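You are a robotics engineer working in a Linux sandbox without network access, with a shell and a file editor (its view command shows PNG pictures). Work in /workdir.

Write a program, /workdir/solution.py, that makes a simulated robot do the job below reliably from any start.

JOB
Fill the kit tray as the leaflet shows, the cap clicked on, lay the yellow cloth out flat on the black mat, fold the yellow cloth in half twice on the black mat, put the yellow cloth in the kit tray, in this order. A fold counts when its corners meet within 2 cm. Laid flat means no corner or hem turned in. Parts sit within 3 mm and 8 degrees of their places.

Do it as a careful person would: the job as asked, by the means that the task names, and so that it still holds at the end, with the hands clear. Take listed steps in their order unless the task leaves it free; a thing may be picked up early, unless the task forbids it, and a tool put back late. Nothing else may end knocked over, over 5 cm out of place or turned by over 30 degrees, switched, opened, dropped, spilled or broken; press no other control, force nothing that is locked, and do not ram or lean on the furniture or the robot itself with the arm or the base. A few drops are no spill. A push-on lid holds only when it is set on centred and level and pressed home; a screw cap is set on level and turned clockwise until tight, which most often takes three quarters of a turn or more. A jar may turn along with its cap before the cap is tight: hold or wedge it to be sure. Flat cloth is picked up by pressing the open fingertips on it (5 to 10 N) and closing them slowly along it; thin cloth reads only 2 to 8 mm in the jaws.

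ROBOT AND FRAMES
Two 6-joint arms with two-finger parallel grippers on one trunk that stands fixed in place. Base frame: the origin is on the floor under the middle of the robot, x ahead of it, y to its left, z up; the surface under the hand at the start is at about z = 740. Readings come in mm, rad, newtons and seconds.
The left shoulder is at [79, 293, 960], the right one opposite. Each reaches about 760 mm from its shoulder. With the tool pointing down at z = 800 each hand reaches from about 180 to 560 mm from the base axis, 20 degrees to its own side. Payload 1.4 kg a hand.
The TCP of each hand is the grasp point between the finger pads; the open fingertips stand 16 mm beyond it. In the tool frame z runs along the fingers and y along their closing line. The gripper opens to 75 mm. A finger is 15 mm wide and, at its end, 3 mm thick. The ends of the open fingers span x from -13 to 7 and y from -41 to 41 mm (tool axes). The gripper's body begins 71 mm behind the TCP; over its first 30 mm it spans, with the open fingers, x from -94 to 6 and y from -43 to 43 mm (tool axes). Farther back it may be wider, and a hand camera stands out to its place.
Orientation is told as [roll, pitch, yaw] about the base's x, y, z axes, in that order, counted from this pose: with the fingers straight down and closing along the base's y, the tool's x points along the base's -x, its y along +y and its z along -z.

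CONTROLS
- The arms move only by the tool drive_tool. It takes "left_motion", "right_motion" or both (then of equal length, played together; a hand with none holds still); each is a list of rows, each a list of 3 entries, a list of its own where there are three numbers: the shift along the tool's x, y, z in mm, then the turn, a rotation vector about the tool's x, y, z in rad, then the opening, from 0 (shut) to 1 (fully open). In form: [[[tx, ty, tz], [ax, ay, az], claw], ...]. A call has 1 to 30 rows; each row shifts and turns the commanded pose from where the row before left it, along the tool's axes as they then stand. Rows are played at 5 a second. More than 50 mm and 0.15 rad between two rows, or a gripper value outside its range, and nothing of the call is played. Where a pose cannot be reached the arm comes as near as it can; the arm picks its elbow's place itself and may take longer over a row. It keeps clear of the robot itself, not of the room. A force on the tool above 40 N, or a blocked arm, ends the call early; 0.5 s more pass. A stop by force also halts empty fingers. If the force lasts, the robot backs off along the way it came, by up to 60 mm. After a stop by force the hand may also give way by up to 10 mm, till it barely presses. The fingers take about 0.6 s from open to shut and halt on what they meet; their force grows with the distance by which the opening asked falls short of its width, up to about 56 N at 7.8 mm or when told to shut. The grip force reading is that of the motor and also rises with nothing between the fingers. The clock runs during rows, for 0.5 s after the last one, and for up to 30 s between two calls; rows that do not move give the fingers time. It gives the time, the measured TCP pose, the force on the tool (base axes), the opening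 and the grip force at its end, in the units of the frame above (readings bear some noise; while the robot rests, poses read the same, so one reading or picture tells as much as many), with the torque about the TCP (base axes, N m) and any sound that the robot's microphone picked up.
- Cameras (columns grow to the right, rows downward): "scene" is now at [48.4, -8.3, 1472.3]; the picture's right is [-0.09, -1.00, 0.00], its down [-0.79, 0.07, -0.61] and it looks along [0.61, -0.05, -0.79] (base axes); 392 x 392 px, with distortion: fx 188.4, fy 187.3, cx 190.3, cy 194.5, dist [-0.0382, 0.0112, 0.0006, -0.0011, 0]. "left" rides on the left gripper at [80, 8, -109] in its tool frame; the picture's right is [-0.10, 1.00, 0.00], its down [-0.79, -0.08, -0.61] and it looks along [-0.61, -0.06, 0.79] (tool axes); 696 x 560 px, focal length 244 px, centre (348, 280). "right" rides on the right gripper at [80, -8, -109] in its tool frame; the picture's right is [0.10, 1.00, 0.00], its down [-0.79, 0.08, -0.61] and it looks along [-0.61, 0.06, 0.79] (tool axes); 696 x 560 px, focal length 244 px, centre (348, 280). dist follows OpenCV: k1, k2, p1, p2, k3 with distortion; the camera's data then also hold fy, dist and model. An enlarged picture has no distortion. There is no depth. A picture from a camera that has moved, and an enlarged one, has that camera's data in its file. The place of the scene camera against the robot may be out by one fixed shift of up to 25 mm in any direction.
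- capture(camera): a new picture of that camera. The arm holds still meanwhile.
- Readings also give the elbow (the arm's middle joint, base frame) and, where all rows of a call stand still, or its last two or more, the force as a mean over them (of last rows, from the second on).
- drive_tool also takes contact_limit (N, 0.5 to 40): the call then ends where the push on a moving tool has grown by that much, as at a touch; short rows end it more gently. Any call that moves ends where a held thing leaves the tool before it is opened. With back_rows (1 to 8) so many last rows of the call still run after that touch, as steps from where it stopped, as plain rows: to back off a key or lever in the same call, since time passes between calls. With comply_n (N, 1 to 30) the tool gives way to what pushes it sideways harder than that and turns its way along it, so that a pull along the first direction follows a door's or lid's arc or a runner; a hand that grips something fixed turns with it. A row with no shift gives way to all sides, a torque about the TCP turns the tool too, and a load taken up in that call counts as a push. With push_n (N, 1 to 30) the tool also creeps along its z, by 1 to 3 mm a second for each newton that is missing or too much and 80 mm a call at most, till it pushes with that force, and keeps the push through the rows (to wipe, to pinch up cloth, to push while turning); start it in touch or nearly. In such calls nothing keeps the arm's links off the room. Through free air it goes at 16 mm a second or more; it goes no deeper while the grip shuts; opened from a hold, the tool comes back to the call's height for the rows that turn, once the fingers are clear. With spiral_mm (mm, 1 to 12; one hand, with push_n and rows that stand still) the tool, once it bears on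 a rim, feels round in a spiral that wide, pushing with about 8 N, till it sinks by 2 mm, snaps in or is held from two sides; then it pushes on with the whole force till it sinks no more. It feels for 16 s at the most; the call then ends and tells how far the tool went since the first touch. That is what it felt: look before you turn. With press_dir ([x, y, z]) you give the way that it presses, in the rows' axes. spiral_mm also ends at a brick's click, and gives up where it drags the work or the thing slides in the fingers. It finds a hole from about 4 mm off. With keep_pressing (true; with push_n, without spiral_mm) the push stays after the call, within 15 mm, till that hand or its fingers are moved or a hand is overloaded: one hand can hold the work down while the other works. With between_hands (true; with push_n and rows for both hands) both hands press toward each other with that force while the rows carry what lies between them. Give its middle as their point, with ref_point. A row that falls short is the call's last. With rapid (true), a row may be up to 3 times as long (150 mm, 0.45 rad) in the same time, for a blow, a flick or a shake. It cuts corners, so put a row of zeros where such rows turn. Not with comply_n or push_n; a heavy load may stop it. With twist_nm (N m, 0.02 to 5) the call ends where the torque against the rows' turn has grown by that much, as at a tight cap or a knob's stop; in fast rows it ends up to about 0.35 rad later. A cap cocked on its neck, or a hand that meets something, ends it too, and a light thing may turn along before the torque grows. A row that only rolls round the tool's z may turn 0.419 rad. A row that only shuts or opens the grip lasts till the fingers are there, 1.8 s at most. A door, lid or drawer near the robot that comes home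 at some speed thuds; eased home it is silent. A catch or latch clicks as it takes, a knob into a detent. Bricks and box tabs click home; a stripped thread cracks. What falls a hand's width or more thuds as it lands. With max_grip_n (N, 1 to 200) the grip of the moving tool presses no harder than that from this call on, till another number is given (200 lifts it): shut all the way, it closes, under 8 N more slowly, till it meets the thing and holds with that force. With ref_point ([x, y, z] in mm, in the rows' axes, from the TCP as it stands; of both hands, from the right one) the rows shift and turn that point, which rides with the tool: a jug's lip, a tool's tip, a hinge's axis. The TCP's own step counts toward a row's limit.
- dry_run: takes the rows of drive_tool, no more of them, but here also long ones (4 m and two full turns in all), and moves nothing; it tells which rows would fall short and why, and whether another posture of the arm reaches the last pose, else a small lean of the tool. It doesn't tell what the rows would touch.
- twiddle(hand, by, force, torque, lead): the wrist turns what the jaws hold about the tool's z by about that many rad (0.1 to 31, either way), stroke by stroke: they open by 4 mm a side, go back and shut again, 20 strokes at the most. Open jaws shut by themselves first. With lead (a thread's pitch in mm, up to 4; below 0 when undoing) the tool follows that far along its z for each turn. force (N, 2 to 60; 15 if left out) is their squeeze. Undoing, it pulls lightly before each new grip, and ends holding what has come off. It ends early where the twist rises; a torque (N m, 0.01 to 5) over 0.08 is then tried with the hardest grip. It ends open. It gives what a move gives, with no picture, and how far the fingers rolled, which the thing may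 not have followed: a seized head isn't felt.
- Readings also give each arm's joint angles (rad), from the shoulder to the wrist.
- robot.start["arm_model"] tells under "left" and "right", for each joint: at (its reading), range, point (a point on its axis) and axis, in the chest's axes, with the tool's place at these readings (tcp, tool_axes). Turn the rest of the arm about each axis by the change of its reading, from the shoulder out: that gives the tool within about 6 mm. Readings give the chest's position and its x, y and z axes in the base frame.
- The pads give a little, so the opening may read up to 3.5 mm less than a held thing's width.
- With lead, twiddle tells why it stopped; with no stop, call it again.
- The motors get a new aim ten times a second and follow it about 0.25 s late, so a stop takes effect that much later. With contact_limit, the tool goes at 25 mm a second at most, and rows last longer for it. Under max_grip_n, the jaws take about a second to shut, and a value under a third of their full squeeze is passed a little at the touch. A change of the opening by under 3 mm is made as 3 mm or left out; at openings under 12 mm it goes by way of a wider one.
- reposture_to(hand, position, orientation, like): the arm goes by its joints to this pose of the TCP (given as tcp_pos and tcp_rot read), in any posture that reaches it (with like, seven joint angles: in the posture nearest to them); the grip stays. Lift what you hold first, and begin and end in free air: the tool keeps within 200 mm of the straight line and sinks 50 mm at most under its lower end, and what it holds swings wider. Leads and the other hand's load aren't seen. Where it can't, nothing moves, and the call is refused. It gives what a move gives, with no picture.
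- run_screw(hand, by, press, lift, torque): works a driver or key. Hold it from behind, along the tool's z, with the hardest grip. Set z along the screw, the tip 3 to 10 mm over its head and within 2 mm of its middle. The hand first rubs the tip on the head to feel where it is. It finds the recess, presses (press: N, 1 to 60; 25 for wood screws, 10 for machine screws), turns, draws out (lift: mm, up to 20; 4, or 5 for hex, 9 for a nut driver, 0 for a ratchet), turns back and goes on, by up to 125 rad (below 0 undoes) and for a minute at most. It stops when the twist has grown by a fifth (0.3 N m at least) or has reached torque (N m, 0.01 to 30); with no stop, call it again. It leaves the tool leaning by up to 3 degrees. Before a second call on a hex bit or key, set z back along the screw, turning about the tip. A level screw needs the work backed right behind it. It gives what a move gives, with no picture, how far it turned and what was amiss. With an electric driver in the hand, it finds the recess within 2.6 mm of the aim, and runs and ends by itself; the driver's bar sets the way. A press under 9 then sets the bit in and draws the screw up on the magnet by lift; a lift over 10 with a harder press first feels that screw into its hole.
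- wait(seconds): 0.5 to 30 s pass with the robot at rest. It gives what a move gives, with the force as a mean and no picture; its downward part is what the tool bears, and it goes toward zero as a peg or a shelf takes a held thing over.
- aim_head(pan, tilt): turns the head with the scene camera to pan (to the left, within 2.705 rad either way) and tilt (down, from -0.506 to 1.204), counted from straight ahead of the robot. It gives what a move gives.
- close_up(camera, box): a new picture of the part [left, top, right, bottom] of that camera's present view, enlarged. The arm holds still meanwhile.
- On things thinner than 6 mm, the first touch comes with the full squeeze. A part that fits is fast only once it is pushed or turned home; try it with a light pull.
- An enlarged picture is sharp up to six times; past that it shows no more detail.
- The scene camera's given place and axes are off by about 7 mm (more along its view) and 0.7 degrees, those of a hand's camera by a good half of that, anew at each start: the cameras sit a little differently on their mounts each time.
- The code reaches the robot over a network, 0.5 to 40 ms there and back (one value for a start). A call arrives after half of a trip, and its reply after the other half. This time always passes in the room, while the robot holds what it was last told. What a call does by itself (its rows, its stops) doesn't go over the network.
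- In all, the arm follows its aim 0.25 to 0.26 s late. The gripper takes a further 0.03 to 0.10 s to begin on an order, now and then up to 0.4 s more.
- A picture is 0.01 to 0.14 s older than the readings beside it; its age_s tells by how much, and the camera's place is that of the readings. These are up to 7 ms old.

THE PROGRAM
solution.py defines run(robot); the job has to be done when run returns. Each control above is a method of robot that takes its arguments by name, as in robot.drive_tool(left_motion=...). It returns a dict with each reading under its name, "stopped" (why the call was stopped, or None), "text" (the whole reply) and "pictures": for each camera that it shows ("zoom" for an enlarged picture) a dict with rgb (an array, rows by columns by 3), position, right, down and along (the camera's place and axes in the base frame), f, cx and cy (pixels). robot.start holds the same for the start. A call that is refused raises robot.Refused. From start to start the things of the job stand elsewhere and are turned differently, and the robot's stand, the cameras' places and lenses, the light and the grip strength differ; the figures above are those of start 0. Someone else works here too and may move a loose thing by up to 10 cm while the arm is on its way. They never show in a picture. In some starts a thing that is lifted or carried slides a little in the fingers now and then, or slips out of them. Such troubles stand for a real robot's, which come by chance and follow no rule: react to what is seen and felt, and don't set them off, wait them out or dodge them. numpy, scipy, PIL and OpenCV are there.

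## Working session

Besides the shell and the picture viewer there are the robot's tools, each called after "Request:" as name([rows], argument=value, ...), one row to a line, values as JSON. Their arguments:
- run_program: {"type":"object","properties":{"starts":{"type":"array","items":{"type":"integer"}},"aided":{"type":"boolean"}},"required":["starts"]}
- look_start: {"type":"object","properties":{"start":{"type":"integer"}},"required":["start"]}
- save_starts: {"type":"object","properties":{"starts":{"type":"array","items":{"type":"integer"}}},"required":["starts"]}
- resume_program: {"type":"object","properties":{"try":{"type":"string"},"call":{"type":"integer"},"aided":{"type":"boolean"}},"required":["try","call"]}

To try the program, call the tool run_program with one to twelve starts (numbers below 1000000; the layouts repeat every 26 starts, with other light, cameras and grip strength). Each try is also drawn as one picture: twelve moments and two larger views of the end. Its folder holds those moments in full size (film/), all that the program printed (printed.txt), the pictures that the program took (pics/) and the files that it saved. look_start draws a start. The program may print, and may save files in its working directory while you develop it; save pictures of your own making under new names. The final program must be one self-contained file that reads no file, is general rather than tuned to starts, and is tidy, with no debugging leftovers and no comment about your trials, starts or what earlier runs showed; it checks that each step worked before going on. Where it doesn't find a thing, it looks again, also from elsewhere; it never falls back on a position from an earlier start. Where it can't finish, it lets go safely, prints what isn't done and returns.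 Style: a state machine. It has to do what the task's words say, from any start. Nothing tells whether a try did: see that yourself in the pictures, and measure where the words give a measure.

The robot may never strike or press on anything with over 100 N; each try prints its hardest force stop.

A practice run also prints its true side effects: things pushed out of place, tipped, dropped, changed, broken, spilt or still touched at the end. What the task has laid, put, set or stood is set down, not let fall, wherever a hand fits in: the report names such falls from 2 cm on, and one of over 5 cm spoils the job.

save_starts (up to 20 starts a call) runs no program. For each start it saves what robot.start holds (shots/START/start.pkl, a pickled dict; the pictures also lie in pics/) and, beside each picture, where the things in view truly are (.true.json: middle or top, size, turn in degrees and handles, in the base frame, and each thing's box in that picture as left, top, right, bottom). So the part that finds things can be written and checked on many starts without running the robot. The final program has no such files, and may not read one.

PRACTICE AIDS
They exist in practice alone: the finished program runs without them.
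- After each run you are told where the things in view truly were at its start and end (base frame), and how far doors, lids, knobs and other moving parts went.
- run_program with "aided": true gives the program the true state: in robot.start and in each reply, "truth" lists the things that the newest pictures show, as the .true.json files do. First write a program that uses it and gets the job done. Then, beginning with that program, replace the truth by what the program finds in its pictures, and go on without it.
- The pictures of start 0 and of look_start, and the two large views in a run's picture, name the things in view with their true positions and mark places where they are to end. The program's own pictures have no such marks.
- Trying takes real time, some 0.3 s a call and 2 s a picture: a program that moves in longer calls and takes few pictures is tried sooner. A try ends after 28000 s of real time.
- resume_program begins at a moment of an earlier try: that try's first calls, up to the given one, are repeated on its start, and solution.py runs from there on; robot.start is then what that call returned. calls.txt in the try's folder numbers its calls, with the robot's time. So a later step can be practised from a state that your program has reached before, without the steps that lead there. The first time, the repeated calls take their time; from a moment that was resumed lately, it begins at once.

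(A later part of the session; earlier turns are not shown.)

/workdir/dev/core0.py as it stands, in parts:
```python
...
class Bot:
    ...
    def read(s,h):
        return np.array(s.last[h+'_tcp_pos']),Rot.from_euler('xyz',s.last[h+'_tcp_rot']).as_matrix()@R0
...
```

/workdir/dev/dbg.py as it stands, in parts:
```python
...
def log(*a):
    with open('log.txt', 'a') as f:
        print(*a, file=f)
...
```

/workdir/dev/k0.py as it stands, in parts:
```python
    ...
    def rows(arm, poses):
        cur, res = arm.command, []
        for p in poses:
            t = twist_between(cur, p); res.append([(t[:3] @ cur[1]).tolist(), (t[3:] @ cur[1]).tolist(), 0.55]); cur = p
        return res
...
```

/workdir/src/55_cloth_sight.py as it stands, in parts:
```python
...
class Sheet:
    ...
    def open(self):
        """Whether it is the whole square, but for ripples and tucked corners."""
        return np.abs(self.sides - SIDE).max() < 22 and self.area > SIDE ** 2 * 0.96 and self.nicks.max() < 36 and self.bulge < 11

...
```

```bash
cd /workdir; cat cl.sh; for s in 155 123 134; do echo == $s; awk '/STATE flatten/{f=1} f' runs/174_start$s/log.txt | grep -v "STATE\|MARK\|unmoved\|peek" | cut -c1-150 | head -70; done
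```

```text
#!/bin/bash
# cloth logs and pictures of the last N runs
cd /workdir; ds=$(ls -d runs/* | tail -$1); for d in $ds; do echo "== $d"; grep -E "^TROUBLE" $d/log.txt | sort | uniq -c; (grep -q "PARTS DONE" $d/log.txt && sed -n '/PARTS DONE/,$p' $d/log.txt || cat $d/log.txt) | grep -E "${2:-.}" | sed 's/np.float64//g; s/array//g; s/, /,/g' | cut -c1-${5:-200}; done
python3 - $ds <<P
import sys, glob, cv2, numpy as np
h, cols = ${4:-190}, ${3:-8}; rows = []
for d in sys.argv[1:]:
    ims = []
    for f in sorted(glob.glob(d + '/s[0-9]*.png')):
        im = cv2.imread(f); im = cv2.resize(im, (h, h), interpolation=cv2.INTER_AREA); cv2.putText(im, d.split('start')[-1] + ' ' + f.split('/s')[-1][:-4], (2, 12), 0, .42, (0, 0, 255), 1, cv2.LINE_AA); ims.append(im)
    for i in range(0, len(ims), cols): r = ims[i:i + cols]; rows.append(np.hstack(r + [np.zeros((h, h, 3), np.uint8)] * (cols - len(r))))
cv2.imwrite('view/a.png', np.vstack(rows) if rows else np.zeros((9, 9, 3), np.uint8))
P
== 155
PARTS DONE at call 310
  truth [[-96, 430, 2], [-77, 329, 1], [-29, 248, 1], [-190, 310, -30]] top 52.0 open 0.32 pairs [94, 103, 119, 155, 176, 194]
#1 call 314 area 19043 sides [188. 121.  61. 224.] diag [252. 146.] nicks [19.8 11.  21.6  7.4] bulge 49.7
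   grab (np.float64(0.25), 181, [-90, 416], [-33, 245]) cpu 19
   take left [-64.  -5.] 0.0
TROUBLE an arm was stopped on its way: None
  truth [[-16, 375, 1], [-95, 308, 1], [-69, 249, 1], [-182, 354, -44]] top 48.0 open 0.3 pairs [64, 104, 108, 137, 161, 173]
#2 call 341 area 15822 sides [176. 151.  80. 301.] diag [227. 185.] nicks [26.6  3.1 11.9 81.4] bulge 143.3
   grab None best (np.float64(0.01), 155, [-166, 317], [-13, 338]) cpu 20
   take right [0. 1.] 0.0
   gap 2.0 right turn -0.6 [[-112.  197.]
 [ 117.  -41.]]
  truth [[-79, 158, 1], [49, 86, 1], [168, -81, 3], [-64, 10, 1]] top 28.0 open 0.5 pairs [136, 148, 149, 205, 249, 344]
#3 call 366 area 31846 sides [385. 116. 277. 124.] diag [355. 341.] nicks [48.5 48.7 22.  24.2] bulge 35.5
   grab (np.float64(0.61), 247, [-63, 9], [166, -81]) cpu 23
   take left [-5.  4.] 0.0
   take right [-10.  -6.] 0.0
   gaps 2.3 2.3 width 152 span 154 turn -1.09 lane [-0. 38.] -0.77 (-1, 330) [42.0, 42.0]
  truth [[116, 171, 1], [113, -78, 1], [-132, -92, 4], [-113, 98, 1]] top 20.0 open 0.95 pairs [190, 241, 245, 249, 286, 361]
#4 call 403 area 60879 sides [249. 235. 253. 253.] diag [372. 327.] nicks [ 3.2 13.4  1.9  2.6] bulge 14.6
   grab (np.float64(0.58), 244, [115, 168], [110, -76]) cpu 25
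   take left [4. 1.] 0.0
   take right [ 10. -10.] 0.0
   gaps 2.0 2.3 width 152 span 154 turn 1.52 lane [20. 38.] 0.8 (1, 280) [42.0, 42.0]
  truth [[-108, 173, 1], [142, 183, 1], [160, -71, 4], [-76, -64, 1]] top 11.0 open 0.99 pairs [236, 240, 251, 254, 330, 362]
#5 call 441 area 64153 sides [253. 251. 251. 249.] diag [350. 360.] nicks [ 1.   0.  12.7  0.5] bulge 2.6
   roll False
   stroke (np.float64(0.0), [(array([-95., 157.]), array([-3., -5.])), (array([143., -58.]), array([-19.,  -5.]))])
  truth [[-105, 171, 1], [146, 170, 1], [148, -88, 4], [-82, -64, 1]] top 11.0 open 0.99 pairs [232, 236, 250, 257, 326, 362]
#6 call 457 area 64202 sides [252. 249. 251. 255.] diag [348. 363.] nicks [ 0.7  0.7 12.7  0.9] bulge 2.6
   roll False
   stroke False
   grab (np.float64(0.58), 248, [-105, 168], [142, 167]) cpu 28
   take left [0. 7.] 0.0
   take right [ 7. 10.] 0.0
   gaps 2.3 2.0 width 154 span 154 turn -0.03 lane [20. 38.] 0.8 (1, 280) [42.0, 42.0]
  truth [[-109, 163, 1], [144, 171, 1], [152, -87, 3], [-85, -71, 1]] top 9.0 open 1.0 pairs [235, 237, 253, 258, 333, 361]
#7 call 495 area 64710 sides [253. 249. 252. 255.] diag [351. 362.] nicks [ 0.4  0.3 12.   1.2] bulge 3.8
   roll False
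   stroke (np.float64(0.0), [(array([-94., 147.]), array([3., 1.])), (array([138., -75.]), array([-4.,  4.]))])
  truth [[-108, 163, 1], [144, 170, 1], [150, -88, 4], [-85, -71, 1]] top 9.0 open 0.99 pairs [235, 235, 253, 257, 332, 360]
#8 call 515 area 64494 sides [253. 249. 250. 254.] diag [351. 361.] nicks [ 0.3  0.5 12.7  1.2] bulge 3.2
   roll False
   stroke False
   grab (np.float64(0.58), 252, [-109, 160], [143, 167]) cpu 32
   take left [0. 6.] 0.0
   take right [ 5. 14.] 0.0
   gaps 2.3 2.3 width 153 span 154 turn -0.08 lane [20. 38.] 0.8 (1, 280) [42.0, 42.0]
  truth [[-107, 163, 1], [146, 173, 1], [156, -83, 4], [-82, -71, 1]] top 9.0 open 1.0 pairs [235, 238, 253, 256, 333, 360]
#9 call 553 area 64852 sides [254. 251. 250. 255.] diag [353. 361.] nicks [ 0.3  0.5 13.3  1. ] bulge 4.0
   roll False
   stroke (np.float64(0.0), [(array([-93., 148.]), array([2., 1.])), (array([140., -72.]), array([-7.,  3.]))])
  truth [[-107, 163, 1], [146, 170, 1], [152, -86, 4], [-81, -70, 1]] top 9.0 open 1.0 pairs [234, 235, 253, 256, 331, 359]
#10 call 570 area 64538 sides [254. 251. 248. 255.] diag [352. 361.] nicks [ 0.3  0.7 12.8  0.8] bulge 3.1
   roll False
   stroke False
   grab (np.float64(0.53), 252, [-106, 162], [145, 167]) cpu 36
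   take left [-1.  6.] 0.0
   take right [ 6. 11.] 0.0
   gaps 2.3 2.3 width 155 span 155 turn -0.07 lane [20. 38.] 0.8 (1, 280) [42.0, 42.0]
  truth [[-106, 165, 1], [148, 170, 1], [151, -87, 4], [-86, -69, 1]] top 8.0 open 1.0 pairs [235, 237, 254, 257, 334, 360]
#11 call 607 area 65093 sides [253. 251. 252. 255.] diag [354. 361.] nicks [ 0.3  0.4 13.5  0.9] bulge 3.6
   roll False
   stroke (np.float64(0.0), [(array([-91., 152.]), array([-2.,  1.])), (array([137., -74.]), array([-3.,  2.]))])
  truth [[-105, 166, 1], [148, 170, 1], [150, -88, 4], [-86, -69, 1]] top 8.0 open 1.0 pairs [236, 236, 253, 258, 334, 360]
#12 call 625 area 65087 sides [253. 251. 252. 255.] diag [354. 361.] nicks [ 0.2  0.4 13.3  1.1] bulge 3.5
== 123
PARTS DONE at call 272
  truth [[-96, 392, 1], [-41, 330, 1], [-92, 279, 70], [-146, 328, 2]] top 70.0 open 0.2 pairs [81, 83, 100, 100, 105, 133]
#1 call 276 area 11746 sides [ 29. 198. 116. 160.] diag [214. 161.] nicks [ 5.8  1.8 42.9  0.7] bulge 21.6
   grab None best (np.float64(0.18), 177, [-33, 409], [-132, 262]) cpu 19
   take left [ -1. -49.] 0.0
   gap 1.6 left turn 0.96 [[  50. -117.]
 [ -71.  190.]]
  truth [[-124, 160, 1], [-59, 62, 1], [7, -14, 1], [-120, 84, 3]] top 47.0 open 0.35 pairs [65, 76, 100, 118, 160, 218]
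#2 call 300 area 21806 sides [222. 126. 181. 110.] diag [193. 267.] nicks [ 3.2 25.3  0.9  1.3] bulge 23.6
   grab (np.float64(0.44), 218, [-90, 184], [6, -12]) cpu 21
   take left [-32. -56.] 0.0
   take right [22. 40.] 0.0
   gaps 3.6 2.8 width 61 span 154 turn 0.76 lane [20. 38.] 0.8 (1, 280) [42.0, 42.0]
  truth [[-47, 33, 17], [63, 94, 5], [147, 117, 1], [39, 87, 2]] top 43.0 open 0.32 pairs [25, 87, 103, 112, 127, 212]
#3 call 338 area 19242 sides [168.  73. 232. 126.] diag [201. 238.] nicks [10.4  1.3  7.7  4.6] bulge 16.0
   grab (np.float64(0.31), 223, [-45, 39], [150, 148]) best (np.float64(0.31), 223, [150, 148], [-45, 39]) cpu 23
   take left [-9. -4.] 0.0
   take right [8. 4.] 0.0
   gaps 2.2 3.6 width 154 span 154 turn -0.52 lane [20. -0.] 0.8 (-1, 280) [42.0, 42.0]
  truth [[-100, -122, 3], [29, 42, 1], [88, -151, 2], [43, -43, 2]] top 38.0 open 0.31 pairs [86, 117, 164, 191, 201, 208]
#4 call 378 area 18651 sides [ 17. 217. 219. 156.] diag [203. 151.] nicks [0.4 4.7 0.9 1.9] bulge 198.5
   grab (np.float64(0.29), 198, [13, 40], [-98, -124]) best (np.float64(0.29), 222, [-98, -124], [47, 44]) cpu 26
   take left [ 5. -8.] 0.0
   take right [6. 8.] 0.0
   gaps 1.8 2.4 width 139 span 154 turn 2.37 lane [20. -0.] 0.8 (-1, 280) [42.0, 42.0]
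  truth [[121, -124, 6], [-102, -163, 1], [-88, 74, 1], [78, 9, 1]] top 29.0 open 0.65 pairs [140, 179, 226, 237, 249, 288]
#5 call 418 area 40791 sides [194. 232. 197. 177.] diag [306. 255.] nicks [24.   2.3  4.7 16.6] bulge 36.3
   grab (np.float64(0.42), 177, [-86, 77], [86, 39]) cpu 28
   take left [7. 6.] 0.0
   take right [ 5. 13.] 0.0
   gaps 2.0 2.2 width 109 span 154 turn 0.22 lane [20. 38.] 0.8 (1, 280) [42.0, 42.0]
  truth [[148, -88, 1], [-97, -49, 1], [36, 152, 1], [155, 136, 1]] top 20.0 open 0.85 pairs [120, 225, 241, 248, 265, 313]
#6 call 455 area 54324 sides [182. 255. 250. 252.] diag [357. 304.] nicks [20.5  1.1  3.3  0.3] bulge 4.0
   grab (np.float64(0.62), 244, [-97, -50], [145, -87]) cpu 31
   take left [-4.  1.] 0.0
   take right [ -7. -11.] 0.0
   gaps 2.2 2.4 width 154 span 154 turn 0.21 lane [20. -0.] 0.8 (-1, 280) [42.0, 42.0]
  truth [[155, -115, 1], [-97, -132, 1], [-81, 109, 1], [112, 100, 1]] top 26.0 open 0.86 pairs [193, 220, 242, 252, 312, 325]
#7 call 497 area 55140 sides [211. 244. 226. 247.] diag [349. 307.] nicks [25.2  1.   1.1  0.2] bulge 41.2
   grab (np.float64(0.29), 223, [-93, 90], [-96, -133]) cpu 33
   take left [-40. -51.] 0.0
   take right [ 9. 28.] 0.0
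   gaps 2.0 2.2 width 74 span 154 turn 1.93 lane [20. -0.] 0.8 (-1, 280) [42.0, 42.0]
  truth [[71, 95, 1], [103, -129, 2], [-58, -78, 5], [-127, 29, 1]] top 34.0 open 0.65 pairs [127, 169, 209, 216, 227, 279]
#8 call 531 area 41045 sides [211. 205. 163. 230.] diag [263. 306.] nicks [ 0.8 11.8  9.4  0.4] bulge 13.7
   grab (np.float64(0.51), 224, [69, 93], [101, -128]) cpu 35
   take left [6. 1.] 0.0
   take right [ -3. -10.] 0.0
   gaps 2.2 2.2 width 158 span 158 turn 1.44 lane [20. 38.] 0.8 (1, 280) [42.0, 42.0]
  truth [[-99, 171, 1], [156, 167, 2], [105, -28, 1], [-77, -66, 1]] top 29.0 open 0.9 pairs [186, 201, 238, 255, 285, 329]
#9 call 569 area 57970 sides [259. 252. 204. 249.] diag [356. 324.] nicks [ 3.   0.1 16.8 11.6] bulge 10.8
   grab (np.float64(0.57), 234, [-98, 169], [-94, -66]) cpu 38
   take left [0. 5.] 0.0
   take right [-2. 19.] 0.0
   gaps 2.0 2.2 width 142 span 154 turn 1.61 lane [20. -0.] 0.8 (-1, 280) [42.0, 42.0]
  truth [[-102, -133, 1], [-76, 104, 1], [161, 105, 1], [91, -103, 12]] top 19.0 open 0.92 pairs [195, 220, 237, 238, 266, 354]
#10 call 607 area 59130 sides [263. 255. 217. 236.] diag [356. 327.] nicks [ 4.5 15.7  0.5  3.7] bulge 14.8
   grab (np.float64(0.6), 232, [-73, 122], [158, 103]) cpu 40
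   take left [5. 5.] 0.0
   take right [ 5. 13.] 0.0
   gaps 2.2 2.2 width 144 span 154 turn 0.03 lane [20. 38.] 0.8 (1, 280) [42.0, 42.0]
  truth [[-119, -79, 1], [-50, 132, 10], [129, 174, 1], [103, -58, 2]] top 22.0 open 0.89 pairs [184, 222, 223, 233, 245, 354]
#11 call 640 area 56951 sides [201. 241. 265. 253.] diag [362. 312.] nicks [ 1.6  3.1 14.1 19.7] bulge 13.1
   grab (np.float64(0.62), 247, [-67, 164], [-120, -77]) cpu 43
   take left [4. 1.] 0.0
   take right [-9.  6.] 0.0
TROUBLE a hand was stopped on its way: None
  truth [[-127, -66, 1], [-47, 132, 15], [122, 180, 1], [102, -57, 1]] top 28.0 open 0.85 pairs [176, 214, 229, 238, 240, 351]
#12 call 671 area 54234 sides [215. 205. 267. 251.] diag [357. 298.] nicks [ 0.9  5.4 12.9 18.3] bulge 14.5
== 134
PARTS DONE at call 272
  truth [[-56, 428, 2], [-54, 351, 1], [26, 258, 1], [-127, 328, 1]] top 63.0 open 0.29 pairs [77, 77, 123, 123, 168, 189]
#1 call 276 area 18226 sides [255. 145.  22. 286.] diag [269. 139.] nicks [49.1 15.9  0.5 17.8] bulge 165.4
   grab None best (np.float64(0.47), 187, [2, 440], [23, 254]) cpu 22
   take left [-21. -23.] 0.0
   tow gap 1.9 left turn -0.16 [[  4. 276.]
 [-25. -85.]]
  truth [[-10, 119, 26], [-61, 78, 1], [24, -113, 1], [-146, 5, 1]] top 37.0 open 0.4 pairs [70, 112, 179, 207, 209, 236]
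#2 call 295 area 25561 sides [ 80. 281. 142. 245.] diag [322. 242.] nicks [ 0.6  0.4 85.7  0.6] bulge 39.6
   grab (np.float64(0.61), 205, [-146, 4], [22, -112]) cpu 23
   take left [-3.  2.] 0.0
   take right [-5. -7.] 0.0
   take right [-7. -5.] 0.0
   gaps 2.3 2.1 width 134 span 144 turn -0.78 lane [0. 0.] 0.0 (-1, 330) [42.0, 52.0]
  truth [[112, 94, 1], [53, -80, 23], [-123, -119, 2], [-144, 122, 1]] top 25.0 open 0.81 pairs [181, 185, 242, 258, 283, 317]
#3 call 337 area 52520 sides [258. 205. 233. 205.] diag [321. 319.] nicks [0.6 1.7 4.7 0. ] bulge 32.3
   grab (np.float64(0.64), 255, [-144, 121], [109, 94]) best (np.float64(0.64), 255, [109, 94], [-144, 121]) cpu 25
   take left [-3.  4.] 0.0
   take right [-2.  3.] 0.0
   gaps 2.3 2.3 width 156 span 156 turn -1.46 lane [20.  0.] 0.0 (1, 330) [42.0, 42.0]
  truth [[171, -69, 1], [-72, -56, 14], [-106, 115, 1], [147, 135, 1]] top 19.0 open 0.82 pairs [175, 205, 244, 254, 291, 333]
#4 call 372 area 52686 sides [256. 200. 241. 213.] diag [320. 326.] nicks [0.9 0.7 0.7 3.2] bulge 5.0
   grab (np.float64(0.61), 205, [146, 134], [168, -70]) cpu 28
   take left [0. 6.] 0.0
   take right [-2. 40.] 0.3
   gaps 2.3 2.1 width 118 span 154 turn -0.08 lane [20.  0.] 0.0 (1, 330) [42.0, 42.0]
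  truth [[80, 32, 1], [-54, -153, 1], [-105, 92, 1], [148, 129, 1]] top 27.0 open 0.79 pairs [118, 194, 228, 250, 256, 347]
#5 call 407 area 51739 sides [255. 269. 270. 146.] diag [369. 283.] nicks [ 0.4  0.2 23.5  1.8] bulge 6.9
   grab (np.float64(0.41), 248, [-105, 91], [-55, -152]) best (np.float64(0.53), 255, [147, 128], [-105, 91]) cpu 30
   take left [0. 2.] 0.0
   take right [-16.  -5.] 0.0
   gaps 2.1 2.5 width 154 span 154 turn -0.09 lane [0. 0.] 0.0 (-1, 330) [42.0, 42.0]
  truth [[117, -76, 1], [-112, -85, 1], [-131, 128, 1], [124, 114, 1]] top 29.0 open 0.86 pairs [190, 214, 229, 255, 309, 321]
#6 call 443 area 55616 sides [252. 209. 249. 223.] diag [323. 338.] nicks [0.7 0.4 3.1 0.9] bulge 11.6
   grab (np.float64(0.65), 218, [123, 112], [118, -105]) cpu 32
   take left [3. 6.] 0.0
   take right [6. 5.] 0.0
   gaps 2.3 2.1 width 144 span 154 turn 0.01 lane [20.  0.] 0.0 (1, 330) [42.0, 42.0]
  truth [[141, -51, 1], [-89, -137, 1], [-107, 116, 1], [152, 109, 1]] top 21.0 open 0.87 pairs [160, 246, 254, 259, 299, 344]
#7 call 481 area 56367 sides [257. 261. 257. 177.] diag [356. 311.] nicks [ 0.3  0.2 12.5  2.5] bulge 10.4
   grab (np.float64(0.52), 254, [-106, 116], [-90, -137]) best (np.float64(0.56), 256, [-106, 116], [150, 109]) cpu 34
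   take left [0. 2.] 0.0
   take right [-16.   0.] 0.0
   gaps 2.3 2.3 width 156 span 156 turn 0.05 lane [0. 0.] 0.0 (-1, 330) [42.0, 42.0]
  truth [[119, -62, 1], [-109, -80, 1], [-137, 134, 1], [121, 129, 2]] top 28.0 open 0.87 pairs [191, 216, 229, 258, 311, 322]
#8 call 513 area 56533 sides [254. 215. 253. 222.] diag [328. 340.] nicks [0.3 0.1 1.4 0.3] bulge 10.1
   grab (np.float64(0.52), 219, [121, 128], [121, -91]) cpu 36
   take left [3. 6.] 0.0
   take right [12.  5.] 0.0
   gaps 2.3 2.7 width 144 span 154 turn -0.07 lane [20.  0.] 0.0 (1, 330) [42.0, 42.0]
  truth [[148, -73, 1], [-97, -98, 1], [-109, 120, 1], [149, 119, 2]] top 23.0 open 0.87 pairs [192, 218, 246, 258, 321, 328]
#9 call 553 area 57084 sides [253. 219. 253. 220.] diag [333. 337.] nicks [0.2 0.2 2.2 0.1] bulge 7.1
   grab (np.float64(0.52), 220, [-109, 119], [-98, -100]) cpu 38
   take left [0. 3.] 0.0
   take right [-18.   3.] 0.0
   gaps 2.1 2.3 width 146 span 154 turn 0.06 lane [0. 0.] 0.0 (-1, 330) [42.0, 42.0]
  truth [[128, -71, 1], [-109, -60, 6], [-140, 121, 1], [118, 126, 2]] top 17.0 open 0.85 pairs [184, 197, 237, 258, 293, 330]
#10 call 585 area 55408 sides [252. 204. 253. 227.] diag [319. 344.] nicks [0.3 0.3 0.5 2.1] bulge 4.1
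   grab (np.float64(0.49), 216, [118, 124], [134, -91]) cpu 40
   take left [1. 6.] 0.0
   take right [7. 4.] 0.0
   gaps 2.3 2.1 width 144 span 154 turn -0.11 lane [20.  0.] 0.0 (1, 330) [42.0, 42.0]
  truth [[154, -57, 1], [-82, -90, 7], [-107, 110, 1], [152, 109, 2]] top 25.0 open 0.79 pairs [166, 202, 238, 259, 307, 310]
#11 call 622 area 51456 sides [256. 219. 240. 185.] diag [325. 313.] nicks [0.3 1.1 0.8 7.9] bulge 3.1
   grab (np.float64(0.58), 244, [147, -86], [-95, -107]) cpu 43
   take left [ 2. -3.] 0.0
   take right [19. 18.] 0.0
   gaps 3.0 1.9 width 135 span 154 turn 1.6 lane [20.  0.] 0.0 (1, 330) [42.0, 42.0]
  truth [[121, 144, 3], [191, -74, 10], [5, -160, 1], [-53, 91, 2]] top 21.0 open 0.8 pairs [182, 205, 229, 258, 295, 325]
#12 call 657 area 51636 sides [187. 256. 220. 233.] diag [316. 320.] nicks [15.2  0.5  2.3  7.6] bulge 11.3
```

```bash
cd /workdir; python3 - <<'P'
import sys, glob, cv2, numpy as np
h, cols = 200, 6; rows = []
for d,sl in (('runs/174_start134',slice(0,12)),('runs/174_start123',slice(4,10)),('runs/174_start155',slice(3,9))):
    ims = []
    for f in sorted(glob.glob(d + '/s[0-9]*.png'))[sl]:
        im = cv2.imread(f); im = cv2.resize(im, (h, h), interpolation=cv2.INTER_AREA); cv2.putText(im, d.split('start')[-1] + ' ' + f.split('/s')[-1][:-4], (2, 12), 0, .42, (0, 0, 255), 1, cv2.LINE_AA); ims.append(im)
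    for i in range(0, len(ims), cols): r = ims[i:i + cols]; rows.append(np.hstack(r + [np.zeros((h, h, 3), np.uint8)] * (cols - len(r))))
cv2.imwrite('view/a.png', np.vstack(rows))
P
cat src/61_spreading.py
```

```text
# ---------------------------------------------------------------- laying the cloth out

class Grab:
    """Two corners of the cloth's outline, and how likely they are the two ends of one of its hems.

    A hem is about as long as a side, and it is evenly lit up to its edge where a fold is shaded."""

    def __init__(self, outline, left, right, view):
        self.left, self.right = left, right
        self.chord = norm(left.xy - right.xy)
        self.line = (left.xy - right.xy) / self.chord
        arc = min((np.roll(outline, -a.index, 0)[:(b.index - a.index) % len(outline)] for a, b in ((left, right), (right, left))), key=len)
        pixels = np.array([view.project(at(arc + left_of(unit(np.gradient(arc, axis=0))) * depth, 3))[15:-15] for depth in (4, 14)])
        steps = np.abs(np.diff(np.log(sample(view.gray, pixels) + 1), axis=0))[0, view.sees(pixels).all(0)]
        shading = (steps.sum() + 0.5) / (len(steps) + 5)
        self.worth = expit((260 - self.chord) / 3) * expit(0.65 * np.log(left.belief * right.belief) - np.log(shading + 0.01)
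                                                           - abs(len(arc) - SIDE + 5) / 70 - 2.2)
        self.sense = 1 if cross2(self.line, outline.mean(0) - right.xy) > 0 else -1       # the hands move away from the cloth

    def matches(self, ends):
        """Whether it takes the cloth at these two points."""
        return norm(np.array([[self.left.xy], [self.right.xy]]) - ends).min(0).max() < 40


class SpreadHands(ClothHands):
    """Lifts the cloth by its corners until it hangs free, and lays it down again while drawing it along."""

    OPENING = 42.0
    HEM_SPAN = SIDE - 2 * OPENING - 12      # between the fingertips, when they hold the two ends of a hem
    HANG = 290.0
    SINGLE = 3.1                            # a pinch of one layer reads less than this

    def __init__(self, rig, bench):
        super().__init__(rig, bench)
        self.lanes, self.hints, self.tried = None, [], []

    def free(self, points, margin=8.0):
        """Whether cloth that lies at these points keeps off what stands on the bench."""
        return all((np.abs(frame.local(points)) > half + margin).any(-1).all() for frame, half, _ in self.rig.obstacles.values())

    def lane_paths(self, place, sense, run, span):
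        stations = ((run, self.HANG), (run, 195 + 15 * (sense > 0)), (run - 30, 165 + 15 * (sense > 0)), (run - 90, 140), (50, 35), (0, 15))
        return {arm: [at(place.world([sense * (SIDE / 2 - 9 - back), arm.side * span / 2]), height) for back, height in stations]
                for arm in self.rig.arms}

    def lift_paths(self, ends, place, span):
        """Paths from the two ends of the held edge up and round, to span apart over the place; and the turn."""
        held = Frame(ends.mean(0), heading(ends[0] - ends[1]) - np.pi / 2)
        turn, widths = wrap(place.yaw - held.yaw), np.interp(range(6), [-1, 1], [norm(ends[0] - ends[1]), span])
        frames = [Frame(held.xy + (place.xy - held.xy) * share, held.yaw + turn * share) for share in np.linspace(0, 1, 6)]
        return {arm: [at(frame.world([0, arm.side * width / 2]), height)
                      for frame, width, height in zip(frames, widths, (80, 200, 260, 280, 290, 290))] for arm in self.rig.arms}, turn

    def find_lanes(self):
        """Places on the mat for the flat cloth, best first, each with the way and the run to lay it there."""
        mat, lanes = self.rig.mat, []
        for yaw, x, y in zip(*grid(mat.yaw + np.arange(-1, 2) * np.pi / 2, [-20, 0, 20, 60, 100], [-38, -20, 0, 20, 38])):
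            place = Frame(mat.world([x, y]), yaw)
            middles = {arm: place.world([0, arm.side * (SIDE / 2 - 12)]) for arm in self.rig.arms}
            halving = abs(yaw) < 1 and self.plan(middles, dict.fromkeys(middles, place.axes[0]))
            if not halving or not self.free(polygon_samples(place.world(box_corners([SIDE / 2] * 2)), 8, 0)[0]):
                continue
            self.adopt(dict.fromkeys(self.rig.arms, (yaw, hand_axes(yaw, 0.3))))
            for sense, run in itertools.product((1, -1), (330, 280)):
                paths = self.lane_paths(place, sense, run, self.HEM_SPAN)
                if min(path[0][0] for path in paths.values()) > 205:
                    swept = place.world(np.stack(grid(-sense * np.arange(130, run - 90, 20), np.arange(-125, 126, 25)), -1))
                    cost = self.carry_cost(paths, 0.0, level=True) + halving[0] + np.hypot(x / 20, y / 38) * 0.1 + (x > 20)
                    lanes.append((place, sense, run, cost + 0.2 * (run < 300) + 0.4 * (not self.free(swept))))
        return sorted((lane for lane in lanes if lane[3] < np.inf), key=lambda lane: lane[3])

    def corners_of(self, sheet, views):
        """The corners of the cloth's outline, with what the last move tells about them."""
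        corners = [corner for corner in find_corners(sheet.outline, views) if self.rig.mat.local(corner.xy)[0] > -MAT_HALF[0] - 22]
        for corner, (xy, odds) in itertools.product(corners, self.hints):
            xy = sheet.outline[(sheet.outline @ xy).argmax()] if norm(xy) < 2 else xy
            if norm(corner.xy - xy) < 30:
                corner.belief = odds * corner.belief / (1 + (odds - 1) * corner.belief)
        return corners

    def grabs_of(self, sheet, corners, view):
        """The pairs of corners, the most promising first.

        A pair that was tried just now counts for less. So does a tucked corner, since it comes out when it trails."""
        grabs = [Grab(sheet.outline, a, b, view) for a, b in itertools.permutations(corners, 2)
                 if norm(a.xy - b.xy) > 150 and unit(a.xy - b.xy)[1] > -0.5]
        for grab in grabs:
            grab.worth *= 0.4 ** sum(grab.matches(ends) for ends in self.tried) / self.rig.varied(1.0) ** 2
            for corner in (grab.left, grab.right) if sheet.open else ():
                grab.worth *= np.interp(sheet.nicks[norm(sheet.corners - corner.xy).argmin()], [4, 12], [1, 0.4])
        return sorted(grabs, key=lambda grab: -grab.worth)

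    def make_room(self, tip, spot, line):
        """The cost, the left hand's axes while it holds the cloth at tip, and the right hand's way to pinch at spot; or None."""
        left, right = self.rig.arms
        axes, *holding = self.carry_axes(left, tip, 0.0, False)
        costs, yaws, pinches = self.postures(right, spot, line, 0.6, [-1])
        best = cheapest_pair([(0.2 * holding[0], holding[1]), (costs, right.balls(tcp_for(at(spot), pinches), pinches))])
        return best and (best[0], axes[best[1][0]], (yaws[best[1][1]], pinches[best[1][1]]))

    def lane_for(self, ends, sense, span):
        """The cost and the lane for laying the cloth that the hands hold at these ends, or None."""
        for place, _, run, cost in [lane for lane in self.lanes if lane[1] == sense][:16]:
            lift, turn = self.lift_paths(ends, place, span)
            if (self.carry_cost(self.lane_paths(place, sense, run, span), turn, level=True) < 2.5
                    and self.carry_cost(lift, np.linspace(0, turn, 6)) < 2.5):
                return cost + 0.1 * turn ** 2, (place, sense, run)
        return None

    def plan_grab(self, grab):
        """The cost, the spots and the hands' ways for laying the cloth by these two corners, or None."""
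        left, right = self.rig.arms
        spots = {arm: corner.xy + corner.inward * 16 - arm.side * grab.line * self.OPENING / 2
                 for arm, corner in ((left, grab.left), (right, grab.right))}
        first = self.plan({left: spots[left]}, {left: grab.line}, 0.6, {left: -1})
        if first is None:
            return None
        self.adopt(first[1])
        taut = grab.line * np.clip(grab.chord - 205, 0, self.OPENING) / 2
        ends = np.array([spots[left] - taut, spots[right] + taut])
        second = self.make_room(at(ends[0], 12), ends[1], grab.line)
        if second is None:
            return None
        self.adopt({right: second[2]})
        lane = self.lane_for(ends, grab.sense, max(norm(ends[0] - ends[1]), self.HEM_SPAN))
        return lane and (first[0] + second[0] + lane[0], spots, first[1] | {right: second[2]})

    def best_grab(self, grabs):
        """The most promising of the pairs that the hands can take, with its plan; or None."""
        best = (0.0, None)
        for grab in grabs[:14]:
            plan = grab.worth > best[0] and self.plan_grab(grab)
            if plan and grab.worth / (1 + 0.15 * plan[0]) > best[0]:
                best = (grab.worth / (1 + 0.15 * plan[0]), (grab, *plan[1:]))
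        return best[1]

    def take_pair(self, grab, spots, ways):
        """Pinch one corner, lean that hand out of the way and pinch the other; True if both hold."""
        rig, (left, right) = self.rig, self.rig.arms
        axes = ways[right][1]
        places = (tcp_for(at(spots[right] - grab.line * 110 + [ahead, 0], 150), axes) for ahead in (0, 40, 80))
        aside = next((right.reach((place, axes)) for place in places if rig.allows(right, place, axes[None], 0.1, 25)), None)
        self.approach({left: spots[left]}, ways, self.OPENING, None if aside is None else {right: aside})
        if not self.take(left, spots[left], -grab.left.inward, self.OPENING):
            return False
        give = np.r_[grab.line, 0] * -np.clip(grab.chord - 205, 0, self.OPENING) / 2
        tip, spot, upright = at(self.tip(left)[:2], 12), spots[right] - give[:2] * 0.6, left.goal
        room = self.make_room(tip + give, spot, grab.line)
        if room is not None:
            self.follow({left: [(tcp_for(tip, room[1]), room[1])]})
            self.approach({right: spot}, {right: room[2]}, self.OPENING)
            if self.take(right, spot, -grab.right.inward, self.OPENING, give):
                return True
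            rig.park(right)
            self.follow({left: [upright]})
        log('   room', room is not None)
        self.spread({left: grab.line}, self.OPENING)
        return False

    def lay_by_pair(self, grab, spots, ways):
        """True if the cloth was lifted by both corners and laid on the mat."""
        rig, (left, right) = self.rig, self.rig.arms
        self.tried.append(np.array([grab.left.xy, grab.right.xy]))
        if not self.take_pair(grab, spots, ways):
            return False
        self.hints, self.tried = [], []
        ends = np.array([self.tip(arm)[:2] for arm in rig.arms])
        span = max(norm(ends[0] - ends[1]), self.HEM_SPAN + 2 * self.OPENING - sum(self.bite.values()))
        found = self.lane_for(ends, grab.sense, span) or self.lane_for(ends, -grab.sense, span)
        if found is None:
            return False
        place, sense, _ = lane = found[1]
        lift, turn = self.lift_paths(ends, place, span)
        log('   gaps', left.gap, right.gap, 'width', round(norm(ends[0] - ends[1])), 'span', round(span), 'turn', round(turn, 2), 'lane', rig.mat.local(place.xy), round(place.yaw, 2), lane[1:], list(self.bite.values()))
        self.carry({arm: path[:1] for arm, path in lift.items()})
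        self.carry({arm: path[1:] for arm, path in lift.items()}, turn)
        paths = self.lane_paths(*lane, span)
        self.carry({arm: path[:1] for arm, path in paths.items()})
        self.carry({arm: path[1:] for arm, path in paths.items()}, level=True)
        kept, odds = self.holds(*spots), [2.0 if arm.gap < self.SINGLE else 0.4 for arm in rig.arms]
        self.spread({arm: place.axes[1] * arm.side for arm in spots}, self.OPENING)
        self.tried = [place.world([[sense * SIDE / 2, arm.side * (span / 2 + self.OPENING + 6)] for arm in rig.arms])]
        self.hints = [*zip(self.tried[0], odds), (-sense * place.axes[0], 2.0)]
        return kept

    def plan_tow(self, grab):
        """The corner and the plan for drawing the cloth along the bench until both hands reach this pair; or None."""
        mat, options = self.rig.mat, []
        for (corner, other), arm, sense in itertools.product(itertools.permutations([grab.left, grab.right]), self.rig.arms, (1, -1)):
            middle, line = mat.world([-20, 10]), unit(corner.xy - other.xy)
            way, spot = unit(middle - other.xy), corner.xy + corner.inward * 16 - line * self.OPENING / 2
            end = middle + way * 95
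            plan = way @ line > 0.2 and (end - spot) @ way > 50 and self.plan({arm: spot}, {arm: line}, 0.8, {arm: sense})
            if plan:
                self.adopt(plan[1])
                path = [at(spot, 50), at((spot + end) / 2, 60), at(end, 15)]
                turn = wrap(heading(way) + sense * np.pi / 2 - plan[1][arm][0])
                cost = plan[0] + self.carry_cost({arm: path}, np.linspace(0, turn, 3), level=True) - way @ line
                options.append((cost, corner, arm, spot, plan[1], path, turn))
        best = min(options, key=lambda option: option[0], default=(np.inf,))
        return best[1:] if best[0] < np.inf else None

    def tow(self, corner, arm, spot, ways, path, turn):
        """True if the cloth was drawn along the bench by the corner."""
        self.approach({arm: spot}, ways, self.OPENING)
        if not self.take(arm, spot, -corner.inward, self.OPENING):
            return False
        log('   tow gap', arm.gap, arm.name, 'turn', round(turn, 2), self.rig.mat.local(np.array(path)[[0, -1]]).round())
        way = unit(path[-1][:2] - spot)
        self.carry({arm: [self.tip(arm) + UP * 40, *path[1:]]}, turn + ways[arm][0] - self.yaw[arm], level=True)
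        kept, odds = self.holds(arm), 3.0 if arm.gap < self.SINGLE else 0.5
        self.spread({arm: way}, self.OPENING)
        self.hints, self.tried = [(path[-1][:2] + way * self.OPENING, odds)], []
        return kept

    def plan_trail(self, corner):
        """The corner and the plan for lifting the cloth by it and drawing it out where both hands reach it; or None."""
        mat, options = self.rig.mat, []
        spot = corner.xy + corner.inward * (13 + self.OPENING / 2)
        for arm, sense in itertools.product(self.rig.arms, (1, -1)):
            plan = self.plan({arm: spot}, {arm: corner.inward}, 0.8, {arm: sense})
            if plan is None:
                continue
            self.adopt(plan[1])
            lines = []
            for x, y, way in zip(*grid([-60, -20, 20, 60], [-30, 0, 30, 60], np.arange(16) * np.pi / 8)):
                lane = Frame(mat.world([x, y]), way)
                strip = lane.world(np.stack(grid(np.arange(-190, 171, 30), [-70, 0, 70]), -1))
                if self.free(strip, 20) and mat.local(strip)[:, 0].min() > -165 and strip[:, 0].min() > 200:
                    lines.append((norm(lane.xy - [400, 0]) / 300 + 0.6 * np.cos(way) ** 2, lane))
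            for cost, lane in sorted(lines, key=lambda line: line[0])[:24]:
                path = [at(lane.world([along, 0]), height) for along, height in ((-190, 335), (-175, 300), (100, 35), (140, 15))]
                turn = wrap(lane.yaw + sense * np.pi / 2 - plan[1][arm][0] + np.pi)
                options.append((cost + plan[0] + self.carry_cost({arm: path}, turn, level=True), corner, arm, spot, plan[1], path, turn))
        best = min(options, key=lambda option: option[0], default=(np.inf,))
        return best[1:] if best[0] < np.inf else None

    def trail(self, corner, arm, spot, ways, path, turn):
        """True if the cloth was lifted by the corner and drawn out behind it."""
        self.approach({arm: spot}, ways, self.OPENING)
        if not self.take(arm, spot, -corner.inward, self.OPENING):
            return False
        start, way = self.tip(arm), unit(path[-1] - path[0] - UP * (path[-1] - path[0])[2])[:2]
        log('   gap', arm.gap, arm.name, 'turn', round(turn, 2), self.rig.mat.local(np.array(path)[[0, -1]]).round())
        self.carry({arm: [start + UP * 70, at(start + (path[0] - start) * 0.3, 280), path[0]]}, turn + ways[arm][0] - self.yaw[arm])
        self.carry({arm: path[1:]}, level=True)
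        kept, odds = self.holds(arm), 3.0 if arm.gap < self.SINGLE else 0.5
        self.spread({arm: way}, self.OPENING)
        self.hints, self.tried = [(path[-1][:2] + way * (self.OPENING + 10), odds), (-way, 4.0)], []
        return kept

    def plan_stroke(self, starts, ends):
        """The cost, the tracks and the axes for drawing two points of the cloth to their ends, or None."""
        count, plans = int(norm(ends - starts).max() / 12) + 3, []
        for arms in (self.rig.arms, self.rig.arms[::-1]):
            tracks = {arm: np.linspace(start, end, count) for arm, start, end in zip(arms, starts, ends)}
            plan = self.shove_plan(tracks, 0.0)
            if plan is not None:
                plans.append((plan[0], tracks, plan[1]))
        return min(plans, key=lambda plan: plan[0], default=None)

    def plan_roll(self, sheet, k):
        """A stroke that rolls out a tucked corner: pressed behind its flap, the cloth is drawn away from it."""
        inward, nick = unit(sheet.centre - sheet.corners[k]), sheet.nicks[k]
        shift = inward * (20 + 2 * nick)
        if self.rig.mat.local(sheet.corners + shift)[:, 0].min() < -MAT_HALF[0] - 22 or not self.free(sheet.outline + shift, 0):
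            return None
        for depth, aside in ((290, 0), (255, 0), (230, 60), (230, -60), (190, 100), (190, -100)):
            starts = sheet.corners[k] + np.array([inward * (2 * nick + 15), inward * depth + left_of(inward) * aside])
            plan = self.plan_stroke(starts, starts + shift)
            if plan is not None:
                return plan
        return None

    def fetch(self, spot):
        """True if the cloth was pinched at this spot and set down on the mat."""
        plans = [self.plan({arm: spot}, {arm: left_of(unit(spot - arm.base))}, 1.0) for arm in self.rig.arms]
        if not any(plans):
            return False
        ways = min(filter(None, plans), key=lambda plan: plan[0])[1]
        spots = dict.fromkeys(ways, spot)
        self.approach(spots, ways, self.OPENING)
        held = self.pinch(spots, self.OPENING)
        self.carry(dict.fromkeys(ways, [at(spot, 60), at(spot + (self.rig.mat.xy - spot) * 0.3, 220)]))
        self.let_go()
        return held

    def plan_clearing(self, xy):
        """A stroke that draws the cloth along the bench, away from this place; or None."""
        outline, along = self.bench.cloth, self.rig.mat.axes[1]
        edge, way = outline[norm(outline - xy).argmin()], along * np.sign((outline.mean(0) - xy) @ along)
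        starts = [edge + unit(outline.mean(0) - edge) * depth for depth in (40, 55, 70)]
        tracks = ({arm: np.linspace(start, start + way * 60, 6)} for start in starts for arm in self.rig.arms)
        return next(((track, plan[1]) for track in tracks if (plan := self.shove_plan(track, 0.0))), None)

    def plan_smoothing(self, sheet, place):
        """A stroke on two opposite corners that presses them down, squares the cloth up and takes it towards the place."""
        yaw = sheet.frame.yaw + np.clip(wrap(4 * (place.yaw - sheet.frame.yaw)) / 4, -0.25, 0.25)
        aims = Frame(place.xy, yaw).world(box_corners([SIDE / 2 + 2] * 2))
        inward = unit(sheet.centre - sheet.corners)
        needs = np.maximum(sheet.nicks[:2], sheet.nicks[2:]) - sheet.diagonals / 3
        for depth, k in itertools.product((20, 45, 80), np.argsort(-needs)):
            plan = self.plan_stroke((sheet.corners + inward * depth)[k::2], (aims + unit(place.xy - aims) * depth)[k::2])
            if plan is not None:
                return plan
        return None
```

View /workdir/view/a.png

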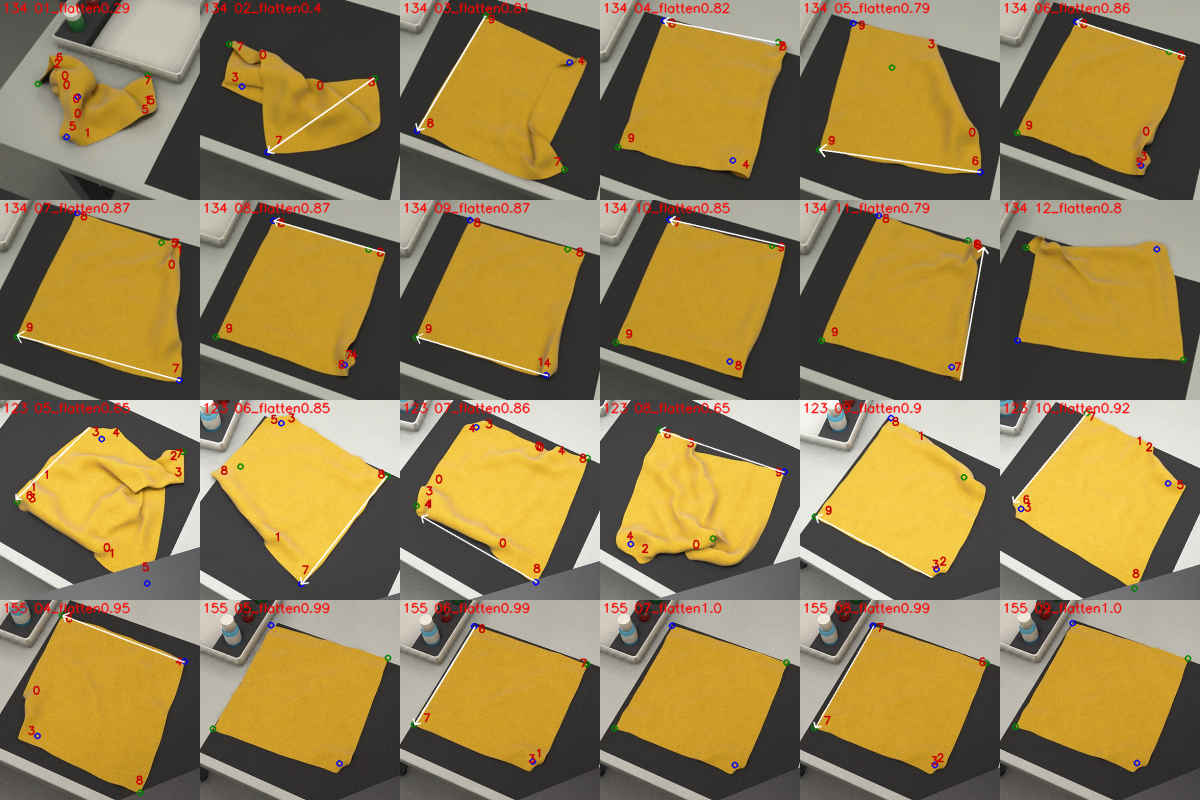

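```bash
cd /workdir; cat > off/tucks.py <<'E'
import glob,re,sys,numpy as np
for f in sorted(glob.glob('runs/1[4-9]*/log.txt')):
    L=open(f).read().split('\n'); prev=None; acts=[]
    for i,l in enumerate(L):
        m=re.match(r'#\d+ call \d+ area (\d+) sides \[(.*?)\] diag \[(.*?)\] nicks \[(.*?)\] bulge ([\d.]+)',l)
        if m:
            cur=(int(m[1]),np.array(m[4].split(),float),float(m[5]))
            if prev and prev[0]>61500 and prev[1].max()>7 and cur[0]>25000: print(f.split('/')[1],prev[1],' '.join(acts),'->',cur[0],cur[1])
            prev=cur; acts=[]
        elif l.startswith('   roll True'): acts.append('ROLL')
        elif l.startswith('   stroke (') and not acts: acts.append('stroke')
        elif l.startswith('   gaps'): acts.append('lay'+re.search(r'\((-?1, \d+)\)',l)[1].replace(' ','')+' t'+re.search(r'turn (\S+)',l)[1])
        elif l.startswith('TROUBLE'): acts.append('T')
E
python3 off/tucks.py | cut -c1-130 | grep -v "stroke ->"; echo; python3 off/tucks.py | grep -c "stroke ->"
```

```text
142_start53 [27.1  9.5  1.4  2.4]  -> 55892 [10.6 12.6  3.3  4.5]
143_start43 [ 2.2  0.9  0.2 16.9]  -> 59054 [11.2  2.   0.3 13.4]
144_start53 [27.   9.6  1.3  2.3] lay-1,330 t-0.06 -> 64521 [4.3 1.  0.4 3. ]
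144_start53 [19.4  0.9  1.7  3.2] lay-1,330 t0.02 -> 65339 [6.1 1.3 1.3 2.5]
145_start43 [ 1.8  1.3  0.5 17.4] lay-1,330 t0.0 -> 64487 [ 2.5  2.   2.5 16. ]
145_start43 [ 2.5  2.   2.5 16. ] lay-1,330 t0.04 -> 64584 [ 3.1  2.6  2.  16.3]
145_start43 [ 3.1  2.6  2.  16.3] lay-1,330 t0.08 -> 64731 [ 2.8  1.8  2.4 15.5]
145_start43 [ 2.8  1.8  2.4 15.5] lay-1,330 t0.03 -> 64516 [ 3.5  2.5  2.3 15.8]
145_start43 [ 3.5  2.5  2.3 15.8] lay-1,330 t0.07 -> 62773 [ 3.3  0.9 14.4 19.6]
146_start43 [ 1.8  1.3  0.5 17.4]  -> 64315 [ 2.   1.   0.5 15.8]
148_start43 [ 1.9  1.2  0.3 17.4]  -> 64099 [ 2.6  1.2  0.2 18.8]
148_start43 [ 2.6  1.2  0.2 18.8]  -> 63584 [ 3.4  1.2  1.7 19.5]
148_start43 [ 3.4  1.2  1.7 19.5]  -> 63321 [ 3.9  1.1  2.8 18.7]
148_start43 [ 3.9  1.1  2.8 18.7]  -> 63164 [ 4.   1.4  3.4 18.9]
149_start43 [ 1.9  1.2  0.3 17.3]  -> 64122 [3.7 0.5 0.2 8.2]
150_start53 [27.2  9.2  1.2  2.3]  -> 62677 [7.  5.4 2.  4.2]
151_start43 [ 1.8  1.3  0.5 17.4]  -> 64920 [2.2 0.7 0.5 7.7]
151_start43 [2.2 0.7 0.5 7.7]  -> 65199 [2.7 1.  0.6 3.6]
152_start53 [27.6  9.1  1.3  2.3]  -> 64793 [2.3 7.4 0.7 1.4]
152_start53 [2.3 7.4 0.7 1.4]  -> 63393 [0.4 2.5 2.2 3.6]
153_start55 [ 0.4  1.8  2.8 12.5]  -> 64690 [ 0.4  2.8  1.8 13. ]
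153_start55 [ 0.4  2.8  1.8 13. ]  -> 64426 [ 1.   3.3  0.1 12.5]
153_start55 [ 1.   3.3  0.1 12.5]  -> 55343 [ 1.7  3.5  5.6 13.4]
154_start55 [ 0.4  2.8  3.3 11.4]  -> 64734 [ 0.3  2.7  1.7 11.8]
154_start55 [ 0.3  2.7  1.7 11.8]  -> 65299 [ 0.8  2.9  3.2 10.9]
154_start55 [ 0.8  2.9  3.2 10.9]  -> 65534 [0.9 3.2 3.1 8.7]
154_start55 [0.9 3.2 3.1 8.7]  -> 65784 [1.3 2.9 1.8 9.6]
154_start55 [1.3 2.9 1.8 9.6]  -> 65515 [ 1.2  3.9  1.7 10.3]
156_start55 [ 0.1  2.7  2.8 12. ]  -> 63389 [0.2 4.8 1.8 9.2]
156_start55 [0.2 4.8 1.8 9.2]  -> 62740 [0.9 7.3 1.1 7.3]
156_start55 [0.9 7.3 1.1 7.3] T -> 62010 [2.8 7.7 2.6 5.7]
156_start55 [2.8 7.7 2.6 5.7]  -> 63519 [0.3 4.9 1.3 8.4]
156_start55 [0.3 4.9 1.3 8.4]  -> 63488 [0.6 4.6 1.6 8.2]
156_start55 [0.6 4.6 1.6 8.2]  -> 63420 [0.8 5.1 1.7 8.9]
156_start55 [0.8 5.1 1.7 8.9]  -> 63580 [0.8 4.3 0.4 8.1]
156_start55 [0.8 4.3 0.4 8.1]  -> 63383 [0.6 5.1 1.7 9.3]
156_start55 [0.6 5.1 1.7 9.3]  -> 63552 [0.9 4.6 0.8 9.4]

0Traceback (most recent call last):
  File "/workdir/off/tucks.py", line 12, in <module>
    elif l.startswith('   gaps'): acts.append('lay'+re.search(r'\((-?1, \d+)\)',l)[1].replace(' ','')+' t'+re.search(r'turn (\S+)',l)[1])
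                                                    ~~~~~~~~~~~~~~~~~~~~~~~~~~~~~~^^^
TypeError: 'NoneType' object is not subscriptable
Traceback (most recent call last):
  File "/workdir/off/tucks.py", line 12, in <module>
    elif l.startswith('   gaps'): acts.append('lay'+re.search(r'\((-?1, \d+)\)',l)[1].replace(' ','')+' t'+re.search(r'turn (\S+)',l)[1])
                                                    ~~~~~~~~~~~~~~~~~~~~~~~~~~~~~~^^^
TypeError: 'NoneType' object is not subscriptable
```

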